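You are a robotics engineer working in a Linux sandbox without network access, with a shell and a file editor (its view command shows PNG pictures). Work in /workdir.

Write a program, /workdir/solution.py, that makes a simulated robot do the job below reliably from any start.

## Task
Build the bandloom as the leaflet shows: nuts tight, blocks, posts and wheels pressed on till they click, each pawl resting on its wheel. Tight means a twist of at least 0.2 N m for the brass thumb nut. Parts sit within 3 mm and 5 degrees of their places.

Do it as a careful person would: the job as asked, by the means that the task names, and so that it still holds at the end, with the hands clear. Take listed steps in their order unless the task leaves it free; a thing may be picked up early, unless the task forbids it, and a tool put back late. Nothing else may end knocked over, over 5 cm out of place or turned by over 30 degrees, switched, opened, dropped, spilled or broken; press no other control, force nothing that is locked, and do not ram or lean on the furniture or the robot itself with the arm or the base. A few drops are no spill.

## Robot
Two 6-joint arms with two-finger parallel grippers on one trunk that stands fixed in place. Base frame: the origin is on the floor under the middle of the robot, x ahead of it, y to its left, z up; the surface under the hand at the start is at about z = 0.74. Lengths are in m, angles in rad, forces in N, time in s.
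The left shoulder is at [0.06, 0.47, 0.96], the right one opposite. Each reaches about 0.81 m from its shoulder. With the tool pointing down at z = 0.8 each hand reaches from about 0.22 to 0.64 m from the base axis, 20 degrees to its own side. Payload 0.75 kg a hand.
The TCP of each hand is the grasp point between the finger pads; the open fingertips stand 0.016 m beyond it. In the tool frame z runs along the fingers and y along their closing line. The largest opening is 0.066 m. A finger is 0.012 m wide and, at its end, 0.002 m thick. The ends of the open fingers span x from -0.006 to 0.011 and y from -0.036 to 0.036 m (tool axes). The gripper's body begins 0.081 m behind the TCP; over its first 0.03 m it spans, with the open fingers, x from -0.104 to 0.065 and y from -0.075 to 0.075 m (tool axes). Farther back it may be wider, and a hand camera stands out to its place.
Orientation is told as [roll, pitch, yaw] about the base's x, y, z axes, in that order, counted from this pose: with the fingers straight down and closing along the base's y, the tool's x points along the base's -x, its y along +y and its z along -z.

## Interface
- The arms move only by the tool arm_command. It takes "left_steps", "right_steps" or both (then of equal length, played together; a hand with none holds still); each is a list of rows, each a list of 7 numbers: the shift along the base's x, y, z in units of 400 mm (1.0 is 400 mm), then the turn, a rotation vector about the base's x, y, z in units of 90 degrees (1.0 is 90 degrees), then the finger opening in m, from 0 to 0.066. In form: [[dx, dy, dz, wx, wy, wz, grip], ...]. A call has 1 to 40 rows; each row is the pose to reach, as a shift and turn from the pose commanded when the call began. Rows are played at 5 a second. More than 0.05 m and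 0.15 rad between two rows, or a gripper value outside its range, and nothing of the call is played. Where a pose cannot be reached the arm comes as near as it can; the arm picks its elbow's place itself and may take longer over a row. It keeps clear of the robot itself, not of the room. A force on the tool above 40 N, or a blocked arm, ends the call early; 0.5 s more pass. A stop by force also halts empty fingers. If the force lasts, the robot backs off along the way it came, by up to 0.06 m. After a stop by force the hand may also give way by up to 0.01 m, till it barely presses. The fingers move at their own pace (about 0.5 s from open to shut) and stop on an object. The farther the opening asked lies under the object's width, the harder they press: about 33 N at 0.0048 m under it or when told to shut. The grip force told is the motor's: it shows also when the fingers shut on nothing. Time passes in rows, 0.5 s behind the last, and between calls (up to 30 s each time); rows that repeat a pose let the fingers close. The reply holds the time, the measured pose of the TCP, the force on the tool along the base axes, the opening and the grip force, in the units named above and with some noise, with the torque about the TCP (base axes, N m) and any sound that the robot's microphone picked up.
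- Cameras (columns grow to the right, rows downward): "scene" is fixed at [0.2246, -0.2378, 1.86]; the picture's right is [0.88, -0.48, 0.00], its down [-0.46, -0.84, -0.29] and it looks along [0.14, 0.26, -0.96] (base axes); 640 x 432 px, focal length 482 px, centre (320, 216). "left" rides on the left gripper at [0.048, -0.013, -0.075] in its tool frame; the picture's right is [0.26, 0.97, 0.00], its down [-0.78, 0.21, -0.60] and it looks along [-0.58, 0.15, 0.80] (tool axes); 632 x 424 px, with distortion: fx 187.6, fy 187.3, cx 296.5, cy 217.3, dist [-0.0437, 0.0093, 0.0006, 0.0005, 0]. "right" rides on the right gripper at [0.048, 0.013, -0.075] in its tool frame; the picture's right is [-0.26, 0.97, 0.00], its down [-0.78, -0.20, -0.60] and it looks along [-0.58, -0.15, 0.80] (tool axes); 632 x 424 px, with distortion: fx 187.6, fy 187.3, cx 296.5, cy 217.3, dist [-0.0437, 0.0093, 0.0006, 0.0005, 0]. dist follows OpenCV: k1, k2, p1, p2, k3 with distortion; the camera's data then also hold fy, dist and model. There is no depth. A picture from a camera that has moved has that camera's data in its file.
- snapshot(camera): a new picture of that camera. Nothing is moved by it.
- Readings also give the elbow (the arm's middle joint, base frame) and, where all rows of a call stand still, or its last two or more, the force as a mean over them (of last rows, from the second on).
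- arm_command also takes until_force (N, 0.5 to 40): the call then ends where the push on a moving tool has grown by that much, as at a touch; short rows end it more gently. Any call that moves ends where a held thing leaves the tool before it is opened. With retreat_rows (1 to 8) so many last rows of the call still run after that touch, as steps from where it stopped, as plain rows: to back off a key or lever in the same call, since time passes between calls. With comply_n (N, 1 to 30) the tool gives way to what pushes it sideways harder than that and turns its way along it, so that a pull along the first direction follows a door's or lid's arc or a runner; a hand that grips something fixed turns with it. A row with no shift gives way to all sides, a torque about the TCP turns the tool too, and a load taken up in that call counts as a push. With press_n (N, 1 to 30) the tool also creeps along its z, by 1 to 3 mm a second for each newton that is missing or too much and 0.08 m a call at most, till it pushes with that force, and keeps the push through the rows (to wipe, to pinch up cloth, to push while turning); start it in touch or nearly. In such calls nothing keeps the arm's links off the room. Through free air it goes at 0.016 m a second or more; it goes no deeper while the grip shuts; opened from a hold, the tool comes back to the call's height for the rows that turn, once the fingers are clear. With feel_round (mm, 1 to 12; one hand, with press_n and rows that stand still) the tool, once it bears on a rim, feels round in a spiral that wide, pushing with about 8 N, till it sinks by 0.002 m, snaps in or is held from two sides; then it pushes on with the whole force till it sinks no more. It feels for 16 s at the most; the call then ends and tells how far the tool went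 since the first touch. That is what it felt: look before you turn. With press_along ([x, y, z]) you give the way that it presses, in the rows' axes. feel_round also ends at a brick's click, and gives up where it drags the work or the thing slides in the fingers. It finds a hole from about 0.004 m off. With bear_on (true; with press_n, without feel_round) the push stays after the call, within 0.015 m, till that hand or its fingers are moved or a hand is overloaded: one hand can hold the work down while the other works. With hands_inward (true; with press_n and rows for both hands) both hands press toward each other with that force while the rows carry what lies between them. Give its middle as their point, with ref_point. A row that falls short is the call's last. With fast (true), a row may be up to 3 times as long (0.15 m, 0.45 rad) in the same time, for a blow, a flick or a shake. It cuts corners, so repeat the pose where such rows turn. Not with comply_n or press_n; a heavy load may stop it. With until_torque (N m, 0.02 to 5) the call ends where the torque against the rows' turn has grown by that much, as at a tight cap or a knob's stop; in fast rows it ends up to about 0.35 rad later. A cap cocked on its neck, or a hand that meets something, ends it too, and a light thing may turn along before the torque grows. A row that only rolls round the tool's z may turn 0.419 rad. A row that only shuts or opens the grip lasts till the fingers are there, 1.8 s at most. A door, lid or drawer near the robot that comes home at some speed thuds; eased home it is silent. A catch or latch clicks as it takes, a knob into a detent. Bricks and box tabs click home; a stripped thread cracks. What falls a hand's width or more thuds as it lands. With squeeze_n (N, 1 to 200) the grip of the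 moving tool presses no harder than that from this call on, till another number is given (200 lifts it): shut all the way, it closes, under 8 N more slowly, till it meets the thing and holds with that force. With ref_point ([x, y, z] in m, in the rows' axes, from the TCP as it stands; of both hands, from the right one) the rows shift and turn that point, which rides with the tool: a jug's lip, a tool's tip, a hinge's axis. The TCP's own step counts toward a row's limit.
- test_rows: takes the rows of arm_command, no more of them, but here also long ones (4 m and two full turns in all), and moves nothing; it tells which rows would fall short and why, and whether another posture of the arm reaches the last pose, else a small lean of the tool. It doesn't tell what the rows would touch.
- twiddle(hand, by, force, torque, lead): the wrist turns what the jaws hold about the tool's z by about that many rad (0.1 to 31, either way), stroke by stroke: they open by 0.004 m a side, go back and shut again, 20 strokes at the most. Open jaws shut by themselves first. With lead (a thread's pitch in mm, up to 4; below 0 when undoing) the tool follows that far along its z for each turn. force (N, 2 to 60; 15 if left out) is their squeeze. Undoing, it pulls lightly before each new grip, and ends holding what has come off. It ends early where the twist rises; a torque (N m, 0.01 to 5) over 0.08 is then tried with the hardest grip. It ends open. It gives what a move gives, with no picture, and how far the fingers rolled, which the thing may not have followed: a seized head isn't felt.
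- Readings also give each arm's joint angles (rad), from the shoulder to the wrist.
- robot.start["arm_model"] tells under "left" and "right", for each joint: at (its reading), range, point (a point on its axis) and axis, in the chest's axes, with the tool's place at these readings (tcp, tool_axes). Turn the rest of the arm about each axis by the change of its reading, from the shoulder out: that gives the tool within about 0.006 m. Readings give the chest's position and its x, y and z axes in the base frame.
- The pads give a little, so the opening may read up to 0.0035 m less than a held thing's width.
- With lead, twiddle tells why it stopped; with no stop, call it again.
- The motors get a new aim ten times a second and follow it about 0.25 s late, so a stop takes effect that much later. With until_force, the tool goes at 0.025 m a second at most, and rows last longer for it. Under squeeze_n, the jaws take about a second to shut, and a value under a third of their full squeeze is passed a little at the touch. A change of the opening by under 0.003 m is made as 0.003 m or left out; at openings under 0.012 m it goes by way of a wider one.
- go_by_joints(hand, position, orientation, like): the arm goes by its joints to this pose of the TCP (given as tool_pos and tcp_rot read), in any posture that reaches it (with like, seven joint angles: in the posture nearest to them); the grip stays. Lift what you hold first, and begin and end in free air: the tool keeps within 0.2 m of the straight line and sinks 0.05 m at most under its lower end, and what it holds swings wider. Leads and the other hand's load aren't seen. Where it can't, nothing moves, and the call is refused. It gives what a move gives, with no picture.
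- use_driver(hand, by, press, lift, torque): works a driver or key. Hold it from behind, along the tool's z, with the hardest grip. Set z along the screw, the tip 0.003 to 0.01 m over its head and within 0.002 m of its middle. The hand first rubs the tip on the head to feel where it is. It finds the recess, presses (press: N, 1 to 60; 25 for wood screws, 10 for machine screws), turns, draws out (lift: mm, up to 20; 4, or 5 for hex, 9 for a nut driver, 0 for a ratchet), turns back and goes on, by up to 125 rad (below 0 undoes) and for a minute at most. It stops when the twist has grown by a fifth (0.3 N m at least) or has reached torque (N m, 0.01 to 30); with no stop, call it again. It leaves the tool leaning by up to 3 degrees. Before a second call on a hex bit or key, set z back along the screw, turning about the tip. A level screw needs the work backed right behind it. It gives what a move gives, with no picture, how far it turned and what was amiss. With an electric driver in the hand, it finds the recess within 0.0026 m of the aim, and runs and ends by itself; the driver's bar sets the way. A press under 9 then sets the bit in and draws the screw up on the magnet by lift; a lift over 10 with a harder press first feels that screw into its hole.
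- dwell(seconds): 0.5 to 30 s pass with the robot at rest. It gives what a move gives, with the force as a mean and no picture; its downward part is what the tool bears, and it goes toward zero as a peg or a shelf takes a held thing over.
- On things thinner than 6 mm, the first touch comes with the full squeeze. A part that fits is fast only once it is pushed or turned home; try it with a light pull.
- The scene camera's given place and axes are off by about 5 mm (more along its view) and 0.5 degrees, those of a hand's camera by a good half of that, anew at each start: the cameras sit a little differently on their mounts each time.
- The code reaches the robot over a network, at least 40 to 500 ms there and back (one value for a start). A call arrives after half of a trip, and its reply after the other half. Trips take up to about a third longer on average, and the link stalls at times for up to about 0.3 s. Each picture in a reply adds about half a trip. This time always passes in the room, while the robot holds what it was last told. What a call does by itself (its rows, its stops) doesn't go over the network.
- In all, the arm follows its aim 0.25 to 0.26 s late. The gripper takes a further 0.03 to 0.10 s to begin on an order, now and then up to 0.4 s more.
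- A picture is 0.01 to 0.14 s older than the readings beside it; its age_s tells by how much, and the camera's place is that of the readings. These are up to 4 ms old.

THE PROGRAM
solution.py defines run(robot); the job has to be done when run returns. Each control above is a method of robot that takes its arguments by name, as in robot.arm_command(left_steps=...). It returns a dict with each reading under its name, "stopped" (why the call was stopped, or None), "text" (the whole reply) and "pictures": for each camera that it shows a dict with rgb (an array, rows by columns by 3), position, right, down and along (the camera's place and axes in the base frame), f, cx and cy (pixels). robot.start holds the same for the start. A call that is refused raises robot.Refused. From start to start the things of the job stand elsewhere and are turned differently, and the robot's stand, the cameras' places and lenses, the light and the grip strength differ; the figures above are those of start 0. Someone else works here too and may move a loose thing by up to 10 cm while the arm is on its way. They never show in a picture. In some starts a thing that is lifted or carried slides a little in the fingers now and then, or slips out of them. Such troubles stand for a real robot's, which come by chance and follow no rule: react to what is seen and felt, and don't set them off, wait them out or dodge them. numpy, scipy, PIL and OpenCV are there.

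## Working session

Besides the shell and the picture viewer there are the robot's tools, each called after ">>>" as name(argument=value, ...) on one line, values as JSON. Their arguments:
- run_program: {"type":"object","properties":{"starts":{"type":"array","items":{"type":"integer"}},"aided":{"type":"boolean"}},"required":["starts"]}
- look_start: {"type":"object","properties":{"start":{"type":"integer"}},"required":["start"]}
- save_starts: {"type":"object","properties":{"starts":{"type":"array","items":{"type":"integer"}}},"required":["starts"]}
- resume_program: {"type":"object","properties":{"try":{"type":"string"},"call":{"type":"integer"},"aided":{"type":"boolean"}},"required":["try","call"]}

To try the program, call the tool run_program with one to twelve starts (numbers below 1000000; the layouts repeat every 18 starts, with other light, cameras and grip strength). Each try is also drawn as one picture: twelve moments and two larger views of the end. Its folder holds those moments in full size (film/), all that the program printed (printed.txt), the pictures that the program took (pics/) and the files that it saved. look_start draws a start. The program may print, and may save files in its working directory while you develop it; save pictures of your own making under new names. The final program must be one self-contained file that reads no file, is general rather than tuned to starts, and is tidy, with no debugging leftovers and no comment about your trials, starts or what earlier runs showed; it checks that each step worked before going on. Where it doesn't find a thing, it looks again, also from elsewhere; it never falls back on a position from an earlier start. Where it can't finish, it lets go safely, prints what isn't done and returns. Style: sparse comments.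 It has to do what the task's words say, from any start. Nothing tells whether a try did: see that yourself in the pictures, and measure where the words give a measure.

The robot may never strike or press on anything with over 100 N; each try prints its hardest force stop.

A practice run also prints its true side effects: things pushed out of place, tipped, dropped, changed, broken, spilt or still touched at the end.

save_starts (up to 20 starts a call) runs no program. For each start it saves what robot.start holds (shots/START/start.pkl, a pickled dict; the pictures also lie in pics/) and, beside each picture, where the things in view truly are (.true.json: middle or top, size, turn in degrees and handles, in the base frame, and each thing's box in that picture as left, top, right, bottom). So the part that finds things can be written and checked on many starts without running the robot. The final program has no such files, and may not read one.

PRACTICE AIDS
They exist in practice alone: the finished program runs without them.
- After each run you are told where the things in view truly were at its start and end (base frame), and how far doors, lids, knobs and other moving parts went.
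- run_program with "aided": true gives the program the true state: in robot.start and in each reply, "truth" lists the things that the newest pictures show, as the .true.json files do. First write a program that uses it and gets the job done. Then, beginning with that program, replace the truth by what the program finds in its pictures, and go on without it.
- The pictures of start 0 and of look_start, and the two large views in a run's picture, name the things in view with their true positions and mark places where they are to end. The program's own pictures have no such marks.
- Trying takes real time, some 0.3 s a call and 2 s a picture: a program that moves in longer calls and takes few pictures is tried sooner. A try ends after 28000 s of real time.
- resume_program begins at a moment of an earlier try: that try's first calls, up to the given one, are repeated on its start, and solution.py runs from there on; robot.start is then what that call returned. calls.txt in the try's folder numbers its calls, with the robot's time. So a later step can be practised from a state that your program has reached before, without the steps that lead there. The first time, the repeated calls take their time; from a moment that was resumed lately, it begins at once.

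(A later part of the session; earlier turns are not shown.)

```bash
cd /workdir && cat src/h_plan.py src/i_eyes.py
```

```text
# ---------------------------------------------------------------- planning grasps

TIP = np.array([3.9, 0, 15.8]) * MM
BITES = {0.002: 0.5, 0.005: 0.1, 0.009: 0.0}
SPARE, BACK = 0.005, 0.035
WEDGE = Shape().solid(np.concatenate([FINGERS[0].hulls[0] / MM + (0, y, 0) for y in (0, SPARE / MM)])).done()
WEDGE_EDGES = np.concatenate([np.linspace(a, b, 10) for a, b in (((9, 0, 16), (17, 5, -27)), ((-1, 0, 16), (-16, 4, -27)),
                                                                 ((9, 7, 16), (17, 25, -27)), ((-1, 7, 16), (-16, 23, -27)))]) * MM
PALM_POINTS = np.float32(np.r_[grid((-25, 28), (-75, -35, 35, 75), [-70]), grid((-118, -70), (-24, 24), [-88]), grid([67], (-25, 25), [-70])] * MM)
MEETINGS = [(np.array([0.37 + x, -0.07 + y, z]), expm(w)) for z in (0.87, 0.91, 0.95)
            for x, y, w in ((0, 0, (0, 0, 0)), (0, -0.04, (0.3, 0, 0)), (0, 0, (0, -0.4, 0)), (0, 0, (0, 0.4, 0)), (0, 0, (-0.3, 0, 0)),
                            (0, 0, (0, 0, 0.4)), (0, 0, (0, 0, -0.4)))]


class Goal:
    """Where a part belongs in the base's frame, and the way it goes in and how deep."""

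    def __init__(self, kind, T, depth, way=-EZ):
        self.kind, self.T, self.depth, self.way = kind, T, depth * MM, way
        self.thing, self.done, self.thread = None, False, 0.006 * (kind is NUT)
        self.play = 0.008 if kind is NUT else 0.0045

    def station(self, planner, base, room):
        way = base.T[:3, :3] @ self.way
        station = Station(planner, self.poses(base), room, -way * (self.depth + 0.006), way, {NUT: 100, BLOCK: 3, POST: 3}.get(self.kind, 0.6))
        station.cost[..., planner.widths < 0.02] += np.inf if self.kind is NUT else 0
        return station

    def poses(self, base):
        """The poses in which the part may be let go: a pawl raised, the bobbin half way down its spindle."""
        turns = turn(EZ, np.radians([45, 30, 60, 72])) if self.kind is PAWL else self.kind.same
        return base.T @ self.T @ at_mm(z=22 * (self.kind is BOBBIN)) @ turns


def goals():
    across, ends, sides = turn(EZ, PI / 2), (-1, 1), (1, -1)
    return [[Goal(PLAIN, at_mm(0, MID + 82) @ turn(EZ, PI), 21), Goal(EARED, at_mm(0, MID - 82), 21)],
            [Goal(NUT, at_mm(0, MID + 40 * s, 16.6), 11.2) for s in sides],
            [Goal(BRACE, at_mm(55 * e, MID, 30) @ across, 20) for e in ends],
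            [Goal(BEAM, at_mm(115 * e, MID, 51) @ UPRIGHT, 30) for e in ends],
            [Goal(BLOCK, at_mm(115 * e, MID + 82 * s, 74.8), 17.3) for s in sides for e in ends],
            [Goal(WHEEL, at_mm(115 * e, MID - 92.5, 51) @ UPRIGHT, 14.6, EY) for e in ends],
            [Goal(PAWL, at_mm(82 * e, MID - 96.5, 79.5) @ UPRIGHT @ turn(EY, PI * (e < 0)), 16.5, EY) for e in ends],
            [Goal(POST, at_mm(0, MID + 82 * s, 49.8), 11.7) for s in sides],
            [Goal(BOBBIN, at_mm(70, 95.6, 27.5), 24), Goal(HEDDLE, at_mm(0, MID, 99.2) @ across, 14)]]


@functools.cache
def grasps(kind):
    """Tool poses in the part's frame, one for each set that its symmetry makes alike, with their widths and costs."""
    rows, skin, tip = [], kind.shape.skin(0.003), TIP * (0.2 if kind is NUT else 0.8, 1, 1)
    for (p, axis, width), (bite, cost) in itertools.product(kind.pinches, BITES.items()):
        poses = (pose(swing(EY, axis), p) @ turn(EY, np.arange(24) * PI / 12)[:, None] @ HALF_TURN @ pose(p=bite * EZ - tip)).reshape(-1, 4, 4)
        lever = norm(np.cross(kind.centre - p, axis))
        for G in poses:
            P = apply(inv(G), skin)
            P[:, 1] = abs(P[:, 1])
            if PALM.distance(P[::4]).min() > 0.01 and FINGERS[0].distance(P - (width / 2 + 0.002) * EY).min() > 0.0008:
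                rows.append((G, width, cost + 150 * kind.mass * lever))
    G, widths, costs = map(np.array, zip(*rows))
    copies = np.unique((kind.same[:, None] @ G).reshape(-1, 16).round(4) + 0.0, axis=0, return_inverse=True)[1].reshape(-1, len(G))
    keep = np.sort(np.unique(copies.min(0), return_index=True)[1])
    return G[keep], widths[keep], costs[keep]


def tightness(gap):
    return np.where(gap > 0.001, 0.3 * (0.004 / np.clip(gap, 0.001, 0.01)) ** 2 - 0.048, np.inf)


def awkwardness(q):
    """A cost for joints near their limits."""
    room = slack(q)
    return np.where(room > 0.02, 0.03 / np.clip(room, 0.02, 0.3) - 0.1, np.inf)


class Station:
    """What each arm's grasps cost for a part at any of some poses; `entry` leads out of its place.

    The costs are first guessed, and raised by a check for collisions when a plan relies on them.
    """

    def __init__(self, planner, poses, room, entry, way=-EZ, strictness=0.4, skews=(0,)):
        self.planner, self.room, self.entry = planner, room, entry
        self.poses, skews = np.tile(poses, (len(skews), 1, 1)), np.repeat(skews, len(poses))
        self.tools = self.poses[:, None] @ planner.grasps @ (pose(p=TIP) @ turn(EX, skews) @ pose(p=-TIP))[:, None]
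        self.cost, self.checked = np.full((2,) + self.tools.shape[:2], np.inf), set()
        s, g = np.nonzero(self.tools[..., 2, 2] < -0.2)
        T = self.tools[s, g]
        tips = WEDGE_EDGES[::10] + planner.widths[g, None, None] / 2 * EY
        tips = apply(T, np.concatenate([tips, tips * (1, -1, 1)], 1))
        height = (tips[..., 2] - level_at(room.things, tips)).min(1)
        cost = np.where(height > 0.0005, 0.0003 / height.clip(0.0005, 0.003) - 0.1, np.inf) + strictness * angle(T[:, :3, 2], way) ** 2
        cost += 8 * abs(skews[s])
        for a, arm in enumerate(planner.arms):
            q = arm.joints(np.array([T, moved(T, entry), T @ shift(z=-BACK)]))
            self.cost[a, s, g] = cost + awkwardness(q).max(0) + np.where(abs(q - q[0]).max((0, 2)) < 1, 0, np.inf)

    def best(self, a, g):
        """The poses of the part and of the tool."""
        s = np.argmin(self.cost[a, :, g])
        return self.poses[s], self.tools[s, g]

    def confirm(self, a, g):
        s = np.argmin(self.cost[a, :, g])
        if (a, s, g) in self.checked:
            return True
        T, arm, width = self.tools[s, g], self.planner.arms[a], self.planner.widths[g]
        hand = hand_solids(T, width + 2 * SPARE)
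        gap = self.room.clearance(hand[1:] + hand_solids(moved(T, self.entry * 0.7), width)[1:], 0.01, False)
        bulk = [(PALM, T), (PALM, moved(T, self.entry * 1.4)), (PALM, T @ shift(z=-BACK)), (FOREARM, arm.frames(arm.joints(T))[1])]
        gap = min(gap, self.room.clearance(bulk, 0.015) - 0.005) if gap > 0 else gap
        self.cost[a, s, g] += tightness(gap)
        self.checked.add((a, s, g))
        return False


class Planner:
    """Finds chains of grasps that bring a part from one station to another, passing it from hand to hand on the way.

    If the part is held, that grasp is added as the last one. After failures, chance has a say in the choice.
    """

    def __init__(self, arms, kind, room, failures):
        self.arms, self.kind, self.room = arms, kind, room
        self.grasps, self.widths, self.own = grasps(kind)
        self.own = self.own + np.random.default_rng(failures).random(len(self.own)) * 0.3 * max(failures - 1, 0)
        self.holding = np.full((2, len(self.own) + 1), np.inf)
        for a, arm in enumerate(arms):
            if arm.held:
                self.grasps, self.widths, self.own = np.r_[self.grasps, [inv(arm.hold)]], np.r_[self.widths, arm.width], np.r_[self.own, 0]
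                self.holding[a, -1] = 0
        self.copies = kind.same[::1 + kind.round]
        facing = self.grasps[:, :3, 2] @ np.swapaxes((self.copies[:, None] @ self.grasps)[..., :3, 2], 1, 2)
        self.passes, self.which, self.meetings = np.float32(self.passing(facing).min(0)), {}, {}

    @staticmethod
    def passing(facing):
        """The least cost of a handover, from the cosine of the angle between the hands."""
        return np.where((facing < 0.7) & (facing > -0.9), 2 + 0.5 * (facing + 0.3) ** 2, np.inf)

    def check_fingers(self, g):
        """Raises the costs of handovers from this grasp by how near the fingers come."""
        T = np.float32(inv(self.grasps[g]) @ self.copies[:, None] @ self.grasps)
        cost = self.passing(T[..., 2, 2])
        s, h = np.nonzero(np.isfinite(cost) & (T[..., 2, 2] > -0.15))
        cost[s, h] += tightness(PALM.distance(apply(T[s, h], PALM_POINTS).reshape(-1, 3)).reshape(len(s), -1).min(1, initial=1) - 0.011)
        s, h = np.nonzero(cost < np.inf)
        P = np.float32(WEDGE_EDGES + self.widths[h, None, None] / 2 * EY)
        P = apply(T[s, h], np.concatenate([P, P * np.float32([1, -1, 1])], 1))
        P[..., 1] = abs(P[..., 1]) - self.widths[g] / 2
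        cost[s, h] += 2 * tightness(WEDGE.distance(P.reshape(-1, 3)).reshape(P.shape[:2]).min(1, initial=1) - 0.001)
        self.passes[g] = self.passes[:, g] = np.maximum(self.passes[g], cost.min(0))
        self.which[g] = cost.argmin(0)

    def meeting(self, a, g, h):
        """A pose of the part in which arm a can pass it on, and the other hand's pose in the part's frame; or None."""
        tools = [self.grasps[g], self.copies[self.which[g][h]] @ self.grasps[h]]
        solids = [s for G, i in zip(tools, (g, h)) for s in hand_solids(G, self.widths[i] + 2 * SPARE)]
        if PALM.distance(apply(inv(tools[0]) @ tools[1], PALM.skin(0.012))).min() < 0.012:
            return None
        up, left = -unit(tools[0][:3, 2] + tools[1][:3, 2]), unit(tools[1][:3, 2] - tools[0][:3, 2]) * self.arms[a].sign
        frame = inv(pose(np.array([np.cross(left, up), left, up]).T, self.kind.centre))
        for p, R in MEETINGS:
            T = pose(R, p) @ frame
            if (all(slack(self.arms[i].joints(T @ G @ shift(z=-d))) > 0.1 for i, G in zip((a, 1 - a), tools) for d in (0, BACK))
                    and self.room.clearance([(shape, T @ U) for shape, U in solids + [(self.kind.shape, np.eye(4))]], 0.03) >= 0.03):
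                return T, tools[1]
        return None

    def confirm(self, a, g, h):
        if g not in self.which:
            return self.check_fingers(g)
        if (a, g, h) not in self.meetings:
            self.meetings[a, g, h] = self.meeting(a, g, h)
        if not self.meetings[a, g, h]:
            self.passes[g, h] = np.inf
        return self.meetings[a, g, h]

    def chain(self, start, end, limit=12):
        """The cost and the (arm, grasp) links of the cheapest chain; without a start it begins with the grasp that holds."""
        for _ in range(3000):
            first, ahead = start.cost.min(1) if start else self.holding, [np.float32(end.cost.min(1) + self.own)]
            while len(ahead) < 4 and min(limit, (first + ahead).min()) > first.min() + ahead[0].min() + 2 * len(ahead):
                ahead.append((self.passes + ahead[-1][::-1, None]).min(2) + np.float32(self.own))
            total = first + ahead
            n, a, g = best_of(-total)
            if not total[n, a, g] < limit:
                break
            links = [(a, g)]
            for rest in ahead[:n][::-1]:
                links.append((1 - a, np.argmin(self.passes[g] + rest[1 - a])))
                a, g = links[-1]
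            if all([not start or start.confirm(*links[0]), end.confirm(a, g)]) and all(self.confirm(*p, q[1]) for p, q in zip(links, links[1:])):
                return total.min(), links
        return np.inf, []


# ---------------------------------------------------------------- moving about and looking

LEANS = [(0, 0, 0)] + [(t * np.cos(a), t * np.sin(a), 0) for t in (0.3, 0.6, 0.85) for a in np.arange(8) * PI / 4]
STANCES = (expm(LEANS)[:, None] @ ROUND[::2, :3, :3] @ DOWN).reshape(-1, 3, 3)
RESTING, HELD = (0.001, 0.001, 0.0004, 0.02, 0.02, 0.04), (0.0015, 0.0003, 0.0012, 0.02, 0.05, 0.02)
NEAR, FAR = np.array([0.24, -0.56]), np.array([0.77, 0.84])


class Mishap(Exception):
    """Something did not go as meant."""


class Eyes:
    """The arms with their cameras, and what is known of the table. The mat is the first of the things."""

    def __init__(self, robot):
        self.robot, self.arms = robot, [Arm(robot, 'left'), Arm(robot, 'right')]
        self.things, self.loom, self.still, self.scene = [], [], [], None
        self.rng, self.failures = np.random.default_rng(0), 0

    @property
    def base(self):
        return self.loom[0]

    @property
    def held(self):
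        return [arm.held for arm in self.arms if arm.held][:1]

    def other(self, arm):
        return self.arms[arm.sign > 0]

    def loose(self, kind=None):
        return [t for t in self.things if t.kind in ([kind] if kind else KINDS) and t not in self.loom and not t.in_hand]

    def room(self, *without, arm=None, floor=TABLE):
        return Room([t for t in self.things if t not in without and not t.in_hand], self.other(arm).solids() if arm else (), floor)

    def scenery(self):
        return self.things + [Thing(LIMBS[shape], T) for arm in self.arms for shape, T in [(RAIL, arm.tool())] + hand_solids(arm.tool(), arm.gap)[1:]]

    def check(self, arm):
        """After a move: notes where the held part is, and whether it is still there."""
        thing = arm.held
        if thing:
            thing.T = arm.tool() @ arm.hold
            if arm.gap < 0.6 * arm.width or 'left the tool' in str(arm.stopped):
                arm.held, arm.load, arm.stopped, thing.in_hand, thing.lost = None, 0.0, 'empty', False, True
                raise Mishap(f'the {thing.kind.name} slipped out')
        if arm.stopped:
            raise Mishap(f'the {arm.side} arm stopped: {arm.stopped}')

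    def travel(self, arm, T, grip=None, floor=TABLE):
        arm.bias, arm.gap = np.eye(4), arm.gap if grip is None else grip
        path = route(arm, arm.joints(T), self.room(arm=arm, floor=floor))
        if path is None:
            raise Mishap(f'no way for the {arm.side} arm')
        arm.glide(path, grip=grip)
        self.check(arm)
        if norm((arm.tool() - T)[:3, 3]) > 0.009 and norm(arm.force) < 12:
            log('say', 'ADRIFT', arm.side, mm(diff(arm.tool(), T)))  #dbg
            arm.aim, arm.adrift = arm.q + arm.lead(arm.q, 0), 1.0
            self.line(arm, T)

    def line(self, arm, T, speed=0.01, **how):
        arm.glide(list(arm.joints(between(arm.tool(), T, np.array([0.5, 1])))), speed, **how)
        self.check(arm)

    def settle(self, arm, T, tolerance=0.0008, tries=3):
        arm.settle(arm.joints(T), tolerance, tries)
        self.check(arm)

    def park(self, arm, floor=TABLE):
        T = pose(expm(-1.1 * arm.sign * EZ) @ DOWN, (0.18, 0.23 * arm.sign, 1.0))
        if not arm.held and norm(arm.tool()[:3, 3] - T[:3, 3]) > 0.03:
            self.travel(arm, T, floor=floor)
        if not arm.held and arm.adrift:
            arm.go_by_joints(arm.joints(T))

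    def overview(self):
        """A picture from the scene camera."""
        view = View(self.robot.snapshot(camera='scene')['pictures']['scene'])
        view.T = self.scene.T if self.scene else view.T
        view.cover([solid for arm in self.arms for solid in arm.solids()])
        return view

    def tour(self, arm, spots, count, height, seen=None, variety=0.3):
        """Pictures of the spots from so many places, with the hand above the height; `seen` adds up how well each was shown."""
        seen, views = np.zeros(len(spots)) if seen is None else seen, []
        hand = np.concatenate([apply(T, shape.corners) for shape, T in hand_solids(np.eye(4), WIDEST)])
        R, own = STANCES[self.rng.integers(len(STANCES), size=4000)], spots[np.argsort(-arm.sign * spots[:, 1])[:len(spots) * 3 // 5 + 1]]
        xy = own[self.rng.integers(len(own), size=len(R)), :2] + self.rng.normal(0, 0.04, (len(R), 2))
        T = pose(R, np.c_[xy, height + 0.02 - (R[:, 2] @ hand.T).min(1) + self.rng.exponential(0.03, len(R)) * (height < 0.82)])
        T = T[(slack(arm.joints(T)) > 0.08) & (T[:, 0, 3] > 0.24)][:1200]
        lens = copy.copy(arm.lens)
        lens.T = arm.eye()
        lens.cover(hand_solids(np.eye(4), WIDEST)[1:])
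        X = apply(np.float32(inv(T @ arm.eye())), np.float32(spots))
        uv, far = lens.lens(X), np.linalg.norm(X, axis=2)
        shown = ((uv > 12) & (uv < lens.size - 12)).all(-1) & ~lens.covered.ravel()[lens.cells(uv)] & (X[..., 2] > 0.4 * far)
        worth = shown * ((T @ arm.eye())[:, 2:3, 3] - MAT) / far * (0.2 / far.clip(0.12)) ** 2 * min(1, len(spots) / 100 + 0.2)
        room, q, novelty = self.room(arm=arm), arm.joints(T), np.full(len(T), 1.5)
        self.park(self.other(arm))
        while len(views) < count and novelty.any():
            i = np.argmax((1 - np.exp(-worth)) @ np.exp(-seen) * novelty ** variety + 1e-9 * novelty)
            novelty[i] = 0
            if room.clearance(hand_solids(T[i], WIDEST), 0.025) >= 0.025:
                self.travel(arm, T[i], WIDEST, height)
                views.append(arm.snapshot())
                seen += worth[i] * views[-1].open_to(spots, [t.solid for t in self.loom])
                novelty = np.minimum(novelty, np.linalg.norm((q - q[i]) * (1, 1, 1, 1, 1.3, 0.5), axis=1))
        self.park(arm, height)
        return views

    def survey(self):
        """Finds the mat and the base, calibrates the arms by them, and finds the parts."""
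        for arm in self.arms:
            arm.go_by_joints(arm.joints(pose(expm(-1.1 * arm.sign * EZ) @ DOWN, (0.18, 0.23 * arm.sign, 1.0))))
        scene = self.scene = self.overview()
        mat = find_slab(scene, SHEET, TABLE, (0.5, 0.1), (0.12, 0.22), (-0.24, 0.24), (-1.5, 0, -1.5), 0.18)
        plate = find_slab(scene, PLATE, MAT, mat.T[:2, 3], (0.1, 0.16), (0, PI), (0, 4, 0))
        self.things = [mat, find_slab(scene, LEAFLET, TABLE, mat.T[:2, 3] + (0.31, 0), (0.06, 0.17), (-0.33, 0.33), (-3, 0, 0.5))]
        spots = apply(mat.T, grid(np.arange(-0.17, 0.18, 0.04), np.arange(-0.43, 0.46, 0.04), [0.005]))
        seen, views = np.zeros(len(spots)), []
        for arm in self.arms:
            own = self.tour(arm, spots, 6, 0.86, seen, 1)
            fit_mount(arm, own)
            align_roughly(arm, [arm.locate(v) for v in own], scene, mat, plate)
            views += own
        for sigmas in ((9, 8, 7, 6, 5, 4), (4, 3, 3, 2, 2, 1.5)):
            calibrate(self.arms, [v.arm.locate(v) for v in views], scene, [mat, plate], [plate], sigmas)
        self.loom = [max((Thing(BASE, T) for T in plate.T @ HALF_TURN), key=lambda base: rate(base, views, []))]
        self.things += self.loom + [Thing(kind, mat.T @ T) for kind, T in FITTINGS]
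        spots = apply(mat.T, grid(np.arange(-0.21, 0.24, 0.04), np.arange(-0.53, 0.66, 0.04), [0.005]))
        spots = spots[level_at(self.things, spots) < MAT + 0.005]
        seen = np.zeros(len(spots))
        views += self.tour(self.arms[1], spots[spots[:, 1] < mat.T[1, 3] + 0.1], 8, 0.835)
        views += self.tour(self.arms[0], spots[spots[:, 1] > mat.T[1, 3] - 0.1], 5, 0.86)
        for sigmas in ((3, 2, 2, 1.5, 1.2, 1), (3, 2.5, 2, 1.5, 1.5, 1.2)):
            calibrate(self.arms, views, scene, [mat, self.base] + [t for t in self.loose() if t.fit > 0.52], self.things, sigmas)
            for thing, (_, T) in zip(self.things[3:], FITTINGS):
                thing.T = mat.T @ T
            self.things = [t for t in self.things if t.merit > 0.05]
            for thing in self.loose():
                refine(thing, best_views(views + [scene], thing, self.things, 6)[0], self.things)
            find(KINDS[1:], views + [scene], self.things, NEAR, FAR)
        for thing in self.loose():
            thing.lost = thing.merit < 0.04
        self.still = self.loose()
        log('survey', self, views)  #dbg

    def find_loom(self, view, reach):
        """Seeks the loom within the reach of where it was, and moves it if it fits clearly better elsewhere."""
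        def fitted(motion):
            loom = [Thing(t.kind, motion @ t.T) for t in self.loom]
            count, fit = adjust([(view, t) for t in loom[:3]], [loom], spread(FLAT), (4, 3, 2, 2, 1.5, 1.2), others + loom)[2].T
            return count @ fit / (count.sum() + 20), loom

        centre, others = pose(p=self.base.T[:3, 3]), [t for t in self.scenery() if t not in self.loom]
        step = 0.012 if hasattr(view, 'arm') else reach
        motions = (pose(p=box_of(reach, step))[:, None] @ centre @ turn(EZ, np.arange(-7, 8) * reach) @ inv(centre)).reshape(-1, 4, 4)
        shifts = box_of(step / 2, 0.003)
        i, j = best_of(sum(edge_scores(view, t.shape, motions @ t.T, shifts, 3, 80) for t in self.loom[:3]))
        (kept, near), (fit, far) = fitted(np.eye(4)), fitted(moved(motions[i], shifts[j]))
        loom = far if fit > kept + 0.05 else near
        log('say', '  loom fit %.2f %.2f' % (kept, fit), mm(diff(loom[0].T, self.base.T)))  #dbg
        if hasattr(view, 'arm') or abs(loom[0].T - self.base.T)[:2].max(0) @ (0.15, 0, 0, 1) > 0.004:
            for thing, found in zip(self.loom, loom):
                thing.T = found.T

    def align(self, views, *free):
        """Fits the views, the loom and the free things to one another, and notes the things that aren't where they were.

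        Returns how well the loom fits.
        """
        marks = [t for t in self.things if t.kind in (SHEET, BASE) or t in free or t.kind in KINDS and not t.in_hand and not t.lost
                 and min(norm(t.centre - v.T[:3, 3]) for v in views) < 0.12 + t.shape.radius]
        prior = spread(*[(0.0015, 0.006)] * len(views), (0.001, 0.001, 0.0002, 0.001, 0.001, 0.005), *[RESTING] * len(free))
        fits = adjust([(v, t) for t in marks for v in views], [[v] for v in views] + [self.loom] + [[t] for t in free], prior,
                      (3, 2.5, 2, 1.5, 1.2, 1), self.scenery())[2].reshape(len(marks), len(views), 2)
        for thing, (count, fit) in zip(marks, np.swapaxes(fits, 1, 2)):
            thing.fit = count @ fit / (count.sum() + 8)
            thing.lost = thing.kind in KINDS[1:] and thing not in self.loom and count.sum() > 30 and thing.fit < 0.2
        log('look', self, views[-1], marks)  #dbg
        count, fit = fits[[t in self.loom[:3] for t in marks]].reshape(-1, 2).T
        log('say', '  loom %d %.2f' % (count.sum(), count @ fit / (count.sum() + 1)))  #dbg
        return (count @ fit + 30) / (count.sum() + 30)

    def look(self, arm, *free):
        """Takes a picture with the hand, and corrects by it where the hand is, the free things, and the part in the hand."""
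        view = arm.snapshot()
        before, poses = view.T, [t.T for t in free]
        if self.align([view], *free) < 0.42:
            view.T = before
            for thing, T in zip(free, poses):
                thing.T = T
            self.find_loom(view, 0.024)
            self.align([view], *free)
        arm.bias = view.T @ inv(before) @ arm.bias
        if arm.held:
            self.look_in_hand(arm, view)
        return view

    def look_in_hand(self, arm, view):
        def fitted(T, shape=None, sigmas=(6, 5, 4, 3, 2, 1.5, 1.2, 1)):
            trial = copy.copy(thing)
            trial.T, trial.shape, R = T, shape or thing.shape, tool[:3, :3]
            motion = np.block([[R, np.cross(R.T, trial.centre - apply(tool, TIP)).T], [0 * R, R]])
            adjust([(view, trial)], [[trial]], motion @ spread(HELD) @ motion.T, sigmas, scenery)
            return rate(trial, [view], scenery), trial.T

        thing, tool = arm.held, arm.tool()
        scenery = [t for t in self.scenery() if t is not thing]
        thing.fit, thing.T = fitted(tool @ arm.hold)
        if thing.fit < 0.55:
            poses = tool @ pose(expm(grid((0, -0.2, 0.2), np.arange(-0.64, 0.65, 0.08), [0])), TIP) @ pose(p=-TIP) @ arm.hold
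            shifts = grid(np.arange(-5, 6), [0], np.arange(-5, 6)) * 0.0025 @ tool[:3, :3].T
            scores = edge_scores(view, thing.shape, poses, shifts, 3, 80)
            fit, T = max((fitted(moved(poses[i], shifts[np.argmax(scores[i])])) for i in np.argsort(-scores.max(1))[:5]), key=lambda x: x[0])
            thing.fit, thing.T = (fit, T) if fit > thing.fit + 0.08 else (thing.fit, thing.T)
        for _ in range(2 * (thing.kind is WHEEL)):
            thing.fit, thing.T = max((fitted(T, TOOTHED.shape, (3, 2.5, 2, 1.5, 1.2, 1)) for T in thing.T @ PHASES), key=lambda x: x[0])
        thing.T = thing.kind.nearest(thing.T, tool @ arm.hold)
        log('hold', self, view, diff(inv(tool) @ thing.T, arm.hold), thing.fit)  #dbg
        arm.hold = inv(tool) @ thing.T

    def lacking(self):
        return [kind for kind in KINDS if sum(t.kind is kind for t in self.things) < kind.count]

    def search(self, kinds, centre, reach, count, doubt):
        """Looks about the centre from several places, for parts of these kinds that are lacking."""
        lo, hi = np.maximum(centre[:2] - reach, NEAR), np.minimum(centre[:2] + reach, FAR)
        spots = grid(*[np.linspace(a, b, int((b - a) / 0.04) + 2) for a, b in zip(lo, hi)], [MAT + 0.005])
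        height, views = MAT + (0.1 if PLAIN in kinds or EARED in kinds else 0.05 if reach < 0.2 else 0.08), []
        for arm in self.arms:
            own = spots[(spots[:, 1] - 0.03) * arm.sign > -0.08] if reach > 0.05 else spots[:99 * bool((centre[1] - 0.03) * arm.sign > 0)]
            views += self.tour(arm, own, int(np.ceil(count * len(own) / len(spots))), height) if len(own) else []
        for view in views:
            self.align([view])
        find(kinds, views + [self.overview()], self.things, lo - 0.05, hi + 0.05, doubt)
        log('say', 'search', [k.name for k in kinds], centre, reach, [(t.centre, round(t.merit, 2)) for t in self.things[-1:] if t.kind in kinds])  #dbg

    def take_stock(self):
        """With both hands out of the way, sees what has moved since the last time, and finds whatever is lost."""
        for arm in self.arms:
            self.park(arm)
        old, self.scene = self.scene, self.overview()
        self.find_loom(self.scene, 0.04)
        change = (tones(cv2.blur(self.scene.rgb, (2, 2))) - tones(cv2.blur(old.rgb, (2, 2)))) / np.float32([0.14, 0.1, 0.35])
        for thing in self.loose():
            P = apply(thing.T, thing.shape.skin(0.004))
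            P = P[self.scene.open_to(P, in_front(old, thing, self.things)) & old.open_to(P)]
            if len(P) and thing in self.still and np.mean(abs(sample(change, old.project(P))).max(1) > 1) > 0.45:
                thing.lost = True
        for thing in [t for t in self.loose() if t.lost and not self.held]:
            log('say', 'lost', thing.kind.name, thing.centre)  #dbg
            self.things.remove(thing)
            missing = sum(t.kind is thing.kind for t in self.things)
            for reach, count, doubt in ((0.03, 3, 0), (0.12, 5, 0.1)):
                if sum(t.kind is thing.kind for t in self.things) == missing:
                    self.search([thing.kind], thing.centre, reach + thing.shape.radius / 2, count, doubt)
        self.still = self.loose()
```

```bash
cd /workdir && cat src/j_hands.py src/k_build.py src/l_run.py
```

```text
# ---------------------------------------------------------------- taking, passing and putting down

class Hands(Eyes):
    def reach(self, arm, thing, G):
        """From just behind it, goes to the pose G in the thing's frame."""
        self.line(arm, thing.T @ G @ shift(z=-0.012))
        self.line(arm, thing.T @ G, 0.005)
        self.settle(arm, thing.T @ G, 0.001)

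    def close(self, arm, thing, G, width):
        tip = pose(p=TIP)
        miss = diff(inv(thing.T @ G @ tip) @ arm.tool() @ tip, np.eye(4))
        axis = max((sign * axis for _, axis, _ in thing.kind.pinches for sign in (1, -1)), key=lambda axis: axis @ G[:3, 1])
        G = G @ tip if thing.kind.round else pose(swing(G[:3, 1], axis) @ G[:3, :3], apply(G, TIP))
        arm.set_grip(0)
        log('say', '  close', arm.side, thing.kind.name, 'miss', mm(miss), 'gap', mm([arm.gap, width]), arm.squeeze)  #dbg
        if not -0.003 - 0.08 * width * thing.kind.round < arm.gap - width < 0.003:
            self.back_off(arm, width)
            thing.lost = not thing.in_hand
            raise Mishap(f'the fingers missed the {thing.kind.name}')
        arm.held, arm.hold, arm.width = thing, tip @ inv(G @ nudged(np.eye(4), miss * (1, 0, 1, 0, 1, 0))), arm.gap
        arm.load, thing.in_hand = thing.kind.mass, True
        self.still = [t for t in self.still if t is not thing]

    def back_off(self, arm, width):
        arm.set_grip(width + 2 * SPARE)
        self.line(arm, arm.tool() @ shift(z=-BACK))

    def let_go(self, arm):
        arm.held.in_hand = self.other(arm).held is arm.held
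        arm.held, arm.load = None, 0.0
        self.back_off(arm, arm.width)

    def pick(self, arm, thing, G, width):
        self.park(self.other(arm))
        far = [T for T in thing.T @ G @ pose(p=np.outer((0.085, 0.07, 0.055), -EZ)) if slack(arm.joints(T)) > 0.03][:1]
        for T in far + [None]:
            if T is not None or not far:
                self.travel(arm, thing.T @ G @ shift(z=-BACK) if T is None else T, width + 2 * SPARE)
            else:
                self.line(arm, thing.T @ G @ shift(z=-BACK), 0.02)
            before = thing.T
            self.look(arm, thing)
            log('say', '  seen', mm(diff(thing.T, before)), 'fit %.2f' % thing.fit)  #dbg
            if thing.lost or thing.fit < 0.38 and thing in self.still:
                thing.lost = True
                raise Mishap(f'the {thing.kind.name} is not where it was')
        self.reach(arm, thing, G)
        self.close(arm, thing, G, width)
        self.line(arm, moved(arm.tool(), 0.03 * EZ), 0.006)
        self.look(arm)

    def hand_over(self, giver, T, G, width):
        """Holds the part out at T for the other hand, which takes it at G in the part's frame."""
        taker, thing = self.other(giver), giver.held
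        self.travel(giver, T @ inv(giver.hold))
        self.look_in_hand(giver, giver.snapshot())
        self.travel(taker, thing.T @ G @ shift(z=-BACK), width + 2 * SPARE)
        self.look_across(taker, thing)
        self.reach(taker, thing, G)
        self.close(taker, thing, G, width)
        self.let_go(giver)
        self.check(taker)
        self.park(giver)
        self.look_in_hand(taker, taker.snapshot())

    def look_across(self, arm, thing):
        """Corrects where the hand is by the part that the other hand holds."""
        view, scenery = arm.snapshot(), self.scenery()
        before = view.T
        adjust([(view, thing)], [[view], [thing]], spread((0.0015, 0.006), (0.0003, 0.015)), (5, 4, 3, 2.5, 2, 1.5, 1.2, 1), scenery)
        arm.bias = view.T @ inv(before) @ arm.bias
        log('look', self, view, [thing])  #dbg
        log('say', '  across fit %.2f' % rate(thing, [view], scenery))  #dbg

    def fetch(self, things, destination):
        """Brings one of the things into a hand that can take it to a station. Returns the arm and the part's pose there."""
        kind = things[0].kind
        for _ in range(6):
            planner = Planner(self.arms, kind, self.room(), self.failures)
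            end, cost, links = destination(planner), 12, []
            holder = next((arm for arm in self.arms if arm.held), None)
            for thing in [None] if holder else things:
                skews = (0,) if kind.round or kind.mass > 0.03 else (0, -0.15, 0.15, -0.3, 0.3)
                start = thing and Station(planner, thing.T @ kind.same, self.room(thing), 0.03 * EZ, skews=skews)
                option = planner.chain(start, end, cost)
                if option[1]:
                    (cost, links), chosen = option, (thing, start)
            log('say', 'plan', kind.name, '%.1f' % cost, ['LR'[a] + '%.0f' % (planner.widths[g] / MM) for a, g in links])  #dbg
            if not links:
                raise Mishap(f'no way to move the {kind.name}')
            (a, g), (thing, start) = links[0], chosen
            if not holder:
                self.pick(self.arms[a], thing, inv(thing.T) @ start.best(a, g)[1], planner.widths[g])
            elif len(links) > 1:
                self.hand_over(holder, *planner.meetings[a, g, links[1][1]], planner.widths[links[1][1]])
            else:
                return holder, end.best(a, g)[0]
            log('checkpoint', self, 'holding ' + kind.name)  #dbg
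        raise Mishap(f'the {kind.name} does not come to lie right in the hand')

    def put_aside(self, thing, taken=()):
        """Lays the thing on a free spot nearby; `taken` are solids to keep away from as well."""
        kind, room = thing.kind, Room([t for t in self.things if t is not thing], taken)
        spots = grid(np.arange(self.things[0].T[0, 3] - 0.15, 0.62, 0.015), np.arange(-0.55, 0.75, 0.015))
        free = np.array([(np.linalg.norm(room.middles[:, :2] - p, axis=1) - room.radii).min() for p in spots]) - kind.shape.radius
        levels = level_at(self.things, spots[:, None] + ROUND[::3, :2, 0] * (kind.shape.radius + 0.015))
        reach = np.min([np.linalg.norm(spots - arm.shoulder[:2], axis=1) for arm in self.arms], 0)
        cost = np.linalg.norm(spots - thing.centre[:2], axis=1) + 10 * (0.04 - free).clip(0) + 3 * (reach - 0.5).clip(0) + 9 * (np.ptp(levels, axis=1) > 0.002)
        i, yaws = np.argmin(cost), np.arange(1 if kind.round else 12) * PI / 6
        poses = np.concatenate([kind.resting(up, yaws, np.tile(spots[i], (len(yaws), 1)), levels[i, 0]) for up in kind.ups[:1]])
        poses = (poses[:, None] @ kind.same).reshape(-1, 4, 4)
        arm, T = self.fetch([thing], lambda planner: Station(planner, poses, self.room(thing), 0.02 * EZ))
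        self.travel(arm, moved(T, 0.025 * EZ) @ inv(arm.hold))
        self.look(arm)
        self.line(arm, T @ inv(arm.hold), 0.005, push=-3 * EZ)
        self.let_go(arm)
        thing.T = rested(kind, thing.T, self.things)
        self.look(arm, thing)


# ---------------------------------------------------------------- building

TIGHT = 0.26


def dragged(T, pin, way, steps=6):
    """The base's poses while one of its pins is dragged straight along each of the ways."""
    T, path = np.broadcast_to(T, (len(way), 4, 4)), []
    for _ in range(steps):
        r = T[:, :3, :3] @ pin * (1, 1, 0)
        spin = np.cross(r, way / steps) / (0.1 ** 2 + (r * r).sum(1, keepdims=True))
        T = nudged(T, np.c_[way / steps - np.cross(spin, r), spin])
        path.append(T)


class Builder(Hands):
    def __init__(self, robot):
        super().__init__(robot)
        self.steps, self.drags = goals(), 0

    def stretch(self, T):
        """How awkward the places on a base at these poses are for the arms."""
        places = [goal for step in self.steps for goal in step if goal.kind in (NUT, BLOCK, POST, BOBBIN)]
        P = apply(T, [goal.T[:3, 3] for goal in places])[..., :2]
        far = np.min([np.linalg.norm(P - arm.shoulder[:2], axis=-1) for arm in self.arms], 0)
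        return ((far - [0.56 if goal.kind is NUT else 0.585 for goal in places]).clip(0) ** 2) @ [20000 if goal.kind is NUT else 600 for goal in places]

    def beside(self, T, things, margin):
        """For each pose of the base, which of the things are nearer to its outline than the margin."""
        return np.array([(abs(apply(inv(T), apply(t.T, t.shape.skin(0.01))))[..., :2] - PLATE.shape.hi[:2]).max(-1).min(-1) < margin for t in things])

    def site_base(self):
        """Drags the base by a pin to where the arms reach its places, and clears the ground there first."""
        mat = self.things[0]
        for _ in range(12):
            small = [t for t in self.loose() if t.shape.radius < 0.06]
            fixed = [t for t in self.things[1:] if t not in small + self.loom]
            ways, best = grid(*[np.arange(-12, 13) * 0.01] * 2, [0]), (np.inf,)
            for x, y, _, h in PINS[:6]:
                pin = np.array([x, y, h]) * MM
                path = dragged(self.base.T, pin, ways)
                corners = apply(inv(mat.T) @ path[-1], PLATE.shape.corners)
                overhang = np.maximum(mat.shape.lo - corners, corners - mat.shape.hi)[..., :2].max((1, 2)).clip(0)
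                near = self.beside(path[-1], small, 0.02) | self.beside(path[2], small, 0.005)
                cost = (self.stretch(path[-1]) + 0.7 * near.sum(0) + (overhang / 0.01) ** 2 + 4 * np.linalg.norm(ways, axis=1) + ways.any(1) * (0.7 + 2 * self.drags + 0.5 * (h < 20))
                        + 9 * (self.beside(path[-1], fixed, 0.012) | self.beside(path[2], fixed, 0.004)).sum(0)
                        + 99 * ways.any(1) * (norm((apply(self.base.T, pin) - self.arms[0].shoulder)[:2]) > 0.66))
                i = np.argmin(cost)
                if cost[i] < best[0]:
                    best = cost[i], pin, ways[i], path[:, i], [t for t, close in zip(small, near[:, i]) if close]
            _, pin, way, path, blocking = best
            log('say', 'site', best[0], mm(pin, 0), mm(way, 0), 'stretch', self.stretch(self.base.T), self.stretch(path[-1]), [t.kind.name for t in blocking])  #dbg
            if blocking:
                self.put_aside(blocking[0], [(PLATE.shape, T @ at_mm(y=y)) for T in path[[2, -1]] for y in (0, -30)])
            elif way.any():
                self.drag(pin, way)
                self.drags += 1
            else:
                return
            log('checkpoint', self, 'site')  #dbg

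    def drag(self, pin, way):
        arm, start = self.arms[0], apply(self.base.T, pin - 0.007 * EZ * (pin[2] > 0.02) - 0.006 * EZ * (pin[2] < 0.02))
        self.park(self.other(arm))
        out = unit((start - arm.shoulder) * (1, 1, 0))
        options = [pose(expm(np.cross(out, EZ) * tilt) @ expm(EZ * heading(out)) @ DOWN, start) @ pose(p=-TIP) for tilt in (0, 0.2, 0.4, 0.6)]
        T = next(T for T in options if slack(arm.joints(moved(T, np.array([0 * way, way, 0.03 * EZ])))).min() > 0.1)
        G = inv(self.base.T) @ T
        self.travel(arm, T @ shift(z=-BACK), 0.02)
        self.look(arm)
        self.reach(arm, self.base, G)
        arm.set_grip(0)
        before = arm.tool()
        if arm.gap > 0.003:
            self.line(arm, moved(before, way), 0.005, push=unit(way) * 6)
            way = (arm.tool() - before)[:3, 3] * (1, 1, 0)
            self.base.T = dragged(self.base.T, pin, way[None], 30)[-1, 0]
        self.back_off(arm, 0.01)
        self.line(arm, moved(arm.tool(), 0.04 * EZ), grip=WIDEST)
        self.find_loom(arm.snapshot(), 0.024)
        self.look(arm)

    def insert(self, arm, goal, P):
        """Puts the held part into its place, searching under a light push where it sticks; P is its pose there, in the base's frame."""
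        def tool(out, aside=0.0):
            return moved(self.base.T @ P, aside - np.multiply.outer(out, way)) @ inv(arm.hold)

        def off():
            return diff(inv(self.base.T) @ arm.held.T, P)

        def left():
            return -off()[:3] @ goal.way

        def go(out, free):
            self.line(arm, tool(out), 0.002)
            arm.steer(self.base.T[:3, :3] @ (off()[:3] * free))
            log('say', '  tap', mm(off()), arm.force)  #dbg

        def spiral(out):
            s = np.linspace(0, 1, 38)
            angles, radii = 16 * s + self.rng.uniform(0, 2 * PI), 0.7 * stride * np.minimum(6 * s, 1.2 - 1.2 * s)
            aside = np.outer(radii * np.cos(angles), self.base.T[:3, 0]) + np.outer(radii * np.sin(angles), np.cross(way, self.base.T[:3, 0]))
            arm.sweep(arm.joints(tool(out - stride * (0.35 + 0.45 * s), aside)), np.zeros(3))

        way, upright = self.base.T[:3, :3] @ goal.way, goal.way[2] < 0
        out, stride = goal.depth, 0.008 if upright else 0.005
        self.park(self.other(arm))
        self.travel(arm, tool(goal.depth + 0.014))
        self.look(arm)
        for attempt in range(12):
            if attempt % 3 == 0:
                self.line(arm, tool(out + 0.004), 0.005)
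                self.look(arm)
                self.settle(arm, tool(out + 0.002), 0.0006, 4)
                log('say', '  hover', mm(off()))  #dbg
            else:
                if upright and attempt % 3 == 2:
                    arm.feel(way)
                else:
                    spiral(out)
                self.check(arm)
                self.look(arm)
                log('say', '  felt' if upright and attempt % 3 == 2 else '  spiral', mm(off()), arm.force)  #dbg
            while left() > 0.002:
                out = left()
                go(max(out - stride, -stride / 2), 1 - abs(goal.way))
                if left() > out - 0.4 * stride:
                    break
            out = left()
            if out < goal.play:
                break
        else:
            self.line(arm, tool(goal.depth + 0.014))
            raise Mishap(f'the {goal.kind.name} does not go in')
        if goal.kind in (BLOCK, POST, HEDDLE):
            self.look(arm)
            for _ in range(4):
                if abs(off()[1]) > 0.0011:
                    go(left() + 0.002, EY)

    def place(self, goal):
        if not goal.thing:
            if not self.held and not self.loose(goal.kind):
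                self.search([goal.kind], (NEAR + FAR) / 2, 0.7, 12, 0.3)
            things = self.held or self.loose(goal.kind)
            if not things:
                raise Mishap(f'no {goal.kind.name} is to be found')
            arm, T = self.fetch(things, lambda planner: goal.station(planner, self.base, self.room()))
            arm.heard.clear()
            self.insert(arm, goal, inv(self.base.T) @ T)
            log('checkpoint', self, 'inserted ' + goal.kind.name)  #dbg
            self.release(arm, goal)
        if goal.kind is NUT:
            self.screw(goal)
        elif not goal.done:
            self.press_home(goal)
        log('checkpoint', self, 'placed ' + goal.kind.name)  #dbg

    def release(self, arm, goal):
        thing = arm.held
        if goal.kind in (BLOCK, POST):
            self.press(arm, self.base.T[:3, :3] @ goal.way, 24)
        self.let_go(arm)
        goal.thing, goal.done = thing, arm.snapped if goal.kind in (NUT, BLOCK, POST, WHEEL) else True
        thing.T = goal.kind.nearest(self.base.T @ goal.T @ shift(z=goal.thread), thing.T)
        self.look(arm, thing)
        log('say', '  placed', mm(diff(inv(self.base.T) @ thing.T, goal.kind.nearest(goal.T, inv(self.base.T) @ thing.T))), '%.2f' % thing.fit)  #dbg
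        thing.T = goal.kind.nearest(self.base.T @ goal.T, thing.T)
        self.loom.append(thing)

    def press(self, arm, way, limit):
        """Pushes harder and harder until the part snaps in or gives way, and then only lightly."""
        q, start = arm.q, arm.tool()
        for force in range(6, 60, 4):
            if arm.snapped or arm.stopped or force > 6 and -arm.force @ way > limit or (arm.tool() - start)[:3, 3] @ way > 0.008:
                break
            arm.play([arm.pushing(q, way * force)] * 3)
            log('say', '  press', force, mm(diff(inv(self.base.T) @ arm.tool(), inv(self.base.T) @ start)[:3]), arm.force)  #dbg
        arm.play(np.linspace(arm.aim, arm.pushing(arm.q, 4 * way), 4)[1:])

    def approach(self, place, gap, leans):
        """Takes the hand that suits best to just behind a pose of the fingertips, given in the base's frame, leaning if need be.

        Returns the arm and the tool's pose at that place.
        """
        def cost(arm, G, lean):
            T = self.base.T @ G
            reach = awkwardness(arm.joints(np.array([T, T @ shift(z=-BACK)]))).max() + norm(lean) ** 2
            return reach + tightness(room.clearance(hand_solids(T @ shift(z=-0.006), gap), 0.01)) if reach < np.inf else reach

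        room = self.room()
        options = [(arm, place @ pose(expm(lean)) @ flip @ pose(p=-TIP), lean) for arm in self.arms for flip in HALF_TURN for lean in np.array(leans)]
        arm, G, _ = min(options, key=lambda option: cost(*option))
        self.park(self.other(arm))
        self.travel(arm, self.base.T @ G @ shift(z=-BACK), gap)
        self.look(arm)
        return arm, G

    def press_home(self, goal):
        """Pushes a block or a post down with the fingertips, or pinches a wheel against the side's wall."""
        x, y, z = goal.T[:3, 3]
        if goal.kind is WHEEL:
            place = pose(expm(-0.27 * np.sign(x) * EZ) @ DOWN, (x + 0.0165 * np.sign(x), y - 0.0065, z + 0.003))
            arm, G = self.approach(place, WIDEST, np.outer((0, -0.3, 0.3), EY))
            arm.heard.clear()
            self.reach(arm, self.base, G)
            arm.set_grip(0)
            log('say', '  pinch', mm(arm.gap), arm.squeeze, mm(diff(inv(self.base.T) @ arm.tool(), G)))  #dbg
            self.back_off(arm, WIDEST)
        else:
            place = pose(expm(PI / 2 * EZ * (goal.kind is POST)) @ DOWN, (x, y, z + goal.kind.shape.hi[2] + 0.006))
            arm, G = self.approach(place, 0.015 if goal.kind is POST else 0.003, LEANS[:17])
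            arm.heard.clear()
            self.reach(arm, self.base, G)
            self.line(arm, moved(arm.tool(), -0.004 * EZ), 0.002)
            self.press(arm, -EZ, 33)
            self.line(arm, arm.tool() @ shift(z=-BACK))
        goal.done = arm.snapped
        if not goal.done:
            raise Mishap(f'the {goal.kind.name} does not click')

    def screw(self, goal):
        """Runs the nut down its stud, stroke by stroke, and near the end in short steps while watching the twist."""
        def joints(rolls, height=0.0):
            level = pose(DOWN, (self.base.T @ goal.T)[:3, 3] + (goal.thread + height) * EZ)
            return arm.joints(level @ turn(EZ, rolls - arm.joints(level)[5]) @ pose(p=-TIP))

        nut, idle, twist = goal.thing, [0.1], 0.0
        arm, _ = self.approach(pose(DOWN, goal.T[:3, 3] + 0.013 * EZ), 0.032, [(0, 0, 0)])
        for _ in range(14):
            arm.glide([joints(arm.q[5], 0.013)], grip=0.032)
            arm.roll(-2.8)
            nut.T = self.base.T @ goal.T @ shift(z=goal.thread)
            self.look(arm)
            arm.glide([joints(-2.8, 0.006), joints(-2.8)], 0.004)
            arm.settle(joints(-2.8), 0.001)
            arm.set_grip(0)
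            gap, start, roll = arm.gap, apply(arm.tool(), TIP), -2.8
            while abs(gap - 0.025) < 0.003 and roll < 2.75 and twist < TIGHT and arm.gap > 0.023 and norm(apply(arm.tool(), TIP) - start) < 0.006:
                step = min(0.08 if twist > 0.07 else 0.28 if goal.thread < 0.003 else 5.6, 2.8 - roll)
                path, roll = joints(np.linspace(roll, roll + step, int(step / 0.14) + 2)), roll + step
                turned = arm.sweep(path, -6 * EZ, **{'until_torque': 0.2} if step > 1 else {})
                twist = arm.torque[2] - np.median(idle) if turned else max(twist, 0.1)
                idle += [arm.torque[2]] if turned and twist < 0.07 else []
                log('say', '  twist', '%.2f %.2f' % (arm.q[5], twist), mm(apply(inv(arm.tool()), nut.T[:3, 3])), mm(arm.gap)) if twist > 0.07 or step > 1 else 0  #dbg
                if not turned:
                    break
            goal.thread = max(goal.thread - (arm.q[5] + 2.8) / (2 * PI) * MM, 0.0)
            arm.glide([arm.q])
            arm.set_grip(0.032)
            if twist >= TIGHT:
                goal.thread, goal.done = 0.0, True
                return self.line(arm, arm.tool() @ shift(z=-BACK))
        raise Mishap('the nut does not come tight')


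# ---------------------------------------------------------------- the job

class Job(Builder):
    def persist(self, action, *details, keep=None, tries=8):
        """Repeats the action until it works; a part of the kind to keep may stay in the hand for one more try."""
        for self.failures in range(tries):
            try:
                self.get_clear()
                for thing in self.held:
                    if thing.kind is not keep or self.failures % 2 == 0 and self.failures:
                        self.put_aside(thing)
                self.take_stock()
                return action(*details)
            except Mishap as mishap:
                trouble = mishap
                log('say', 'MISHAP', mishap)  #dbg
        raise trouble

    def get_clear(self):
        """Draws a hand back from whatever it has run into or lost."""
        for arm in self.arms:
            if arm.stopped and not arm.held:
                self.line(arm, arm.tool() @ shift(z=-BACK))
            elif arm.stopped:
                self.line(arm, moved(arm.tool(), 0.02 * EZ))
```

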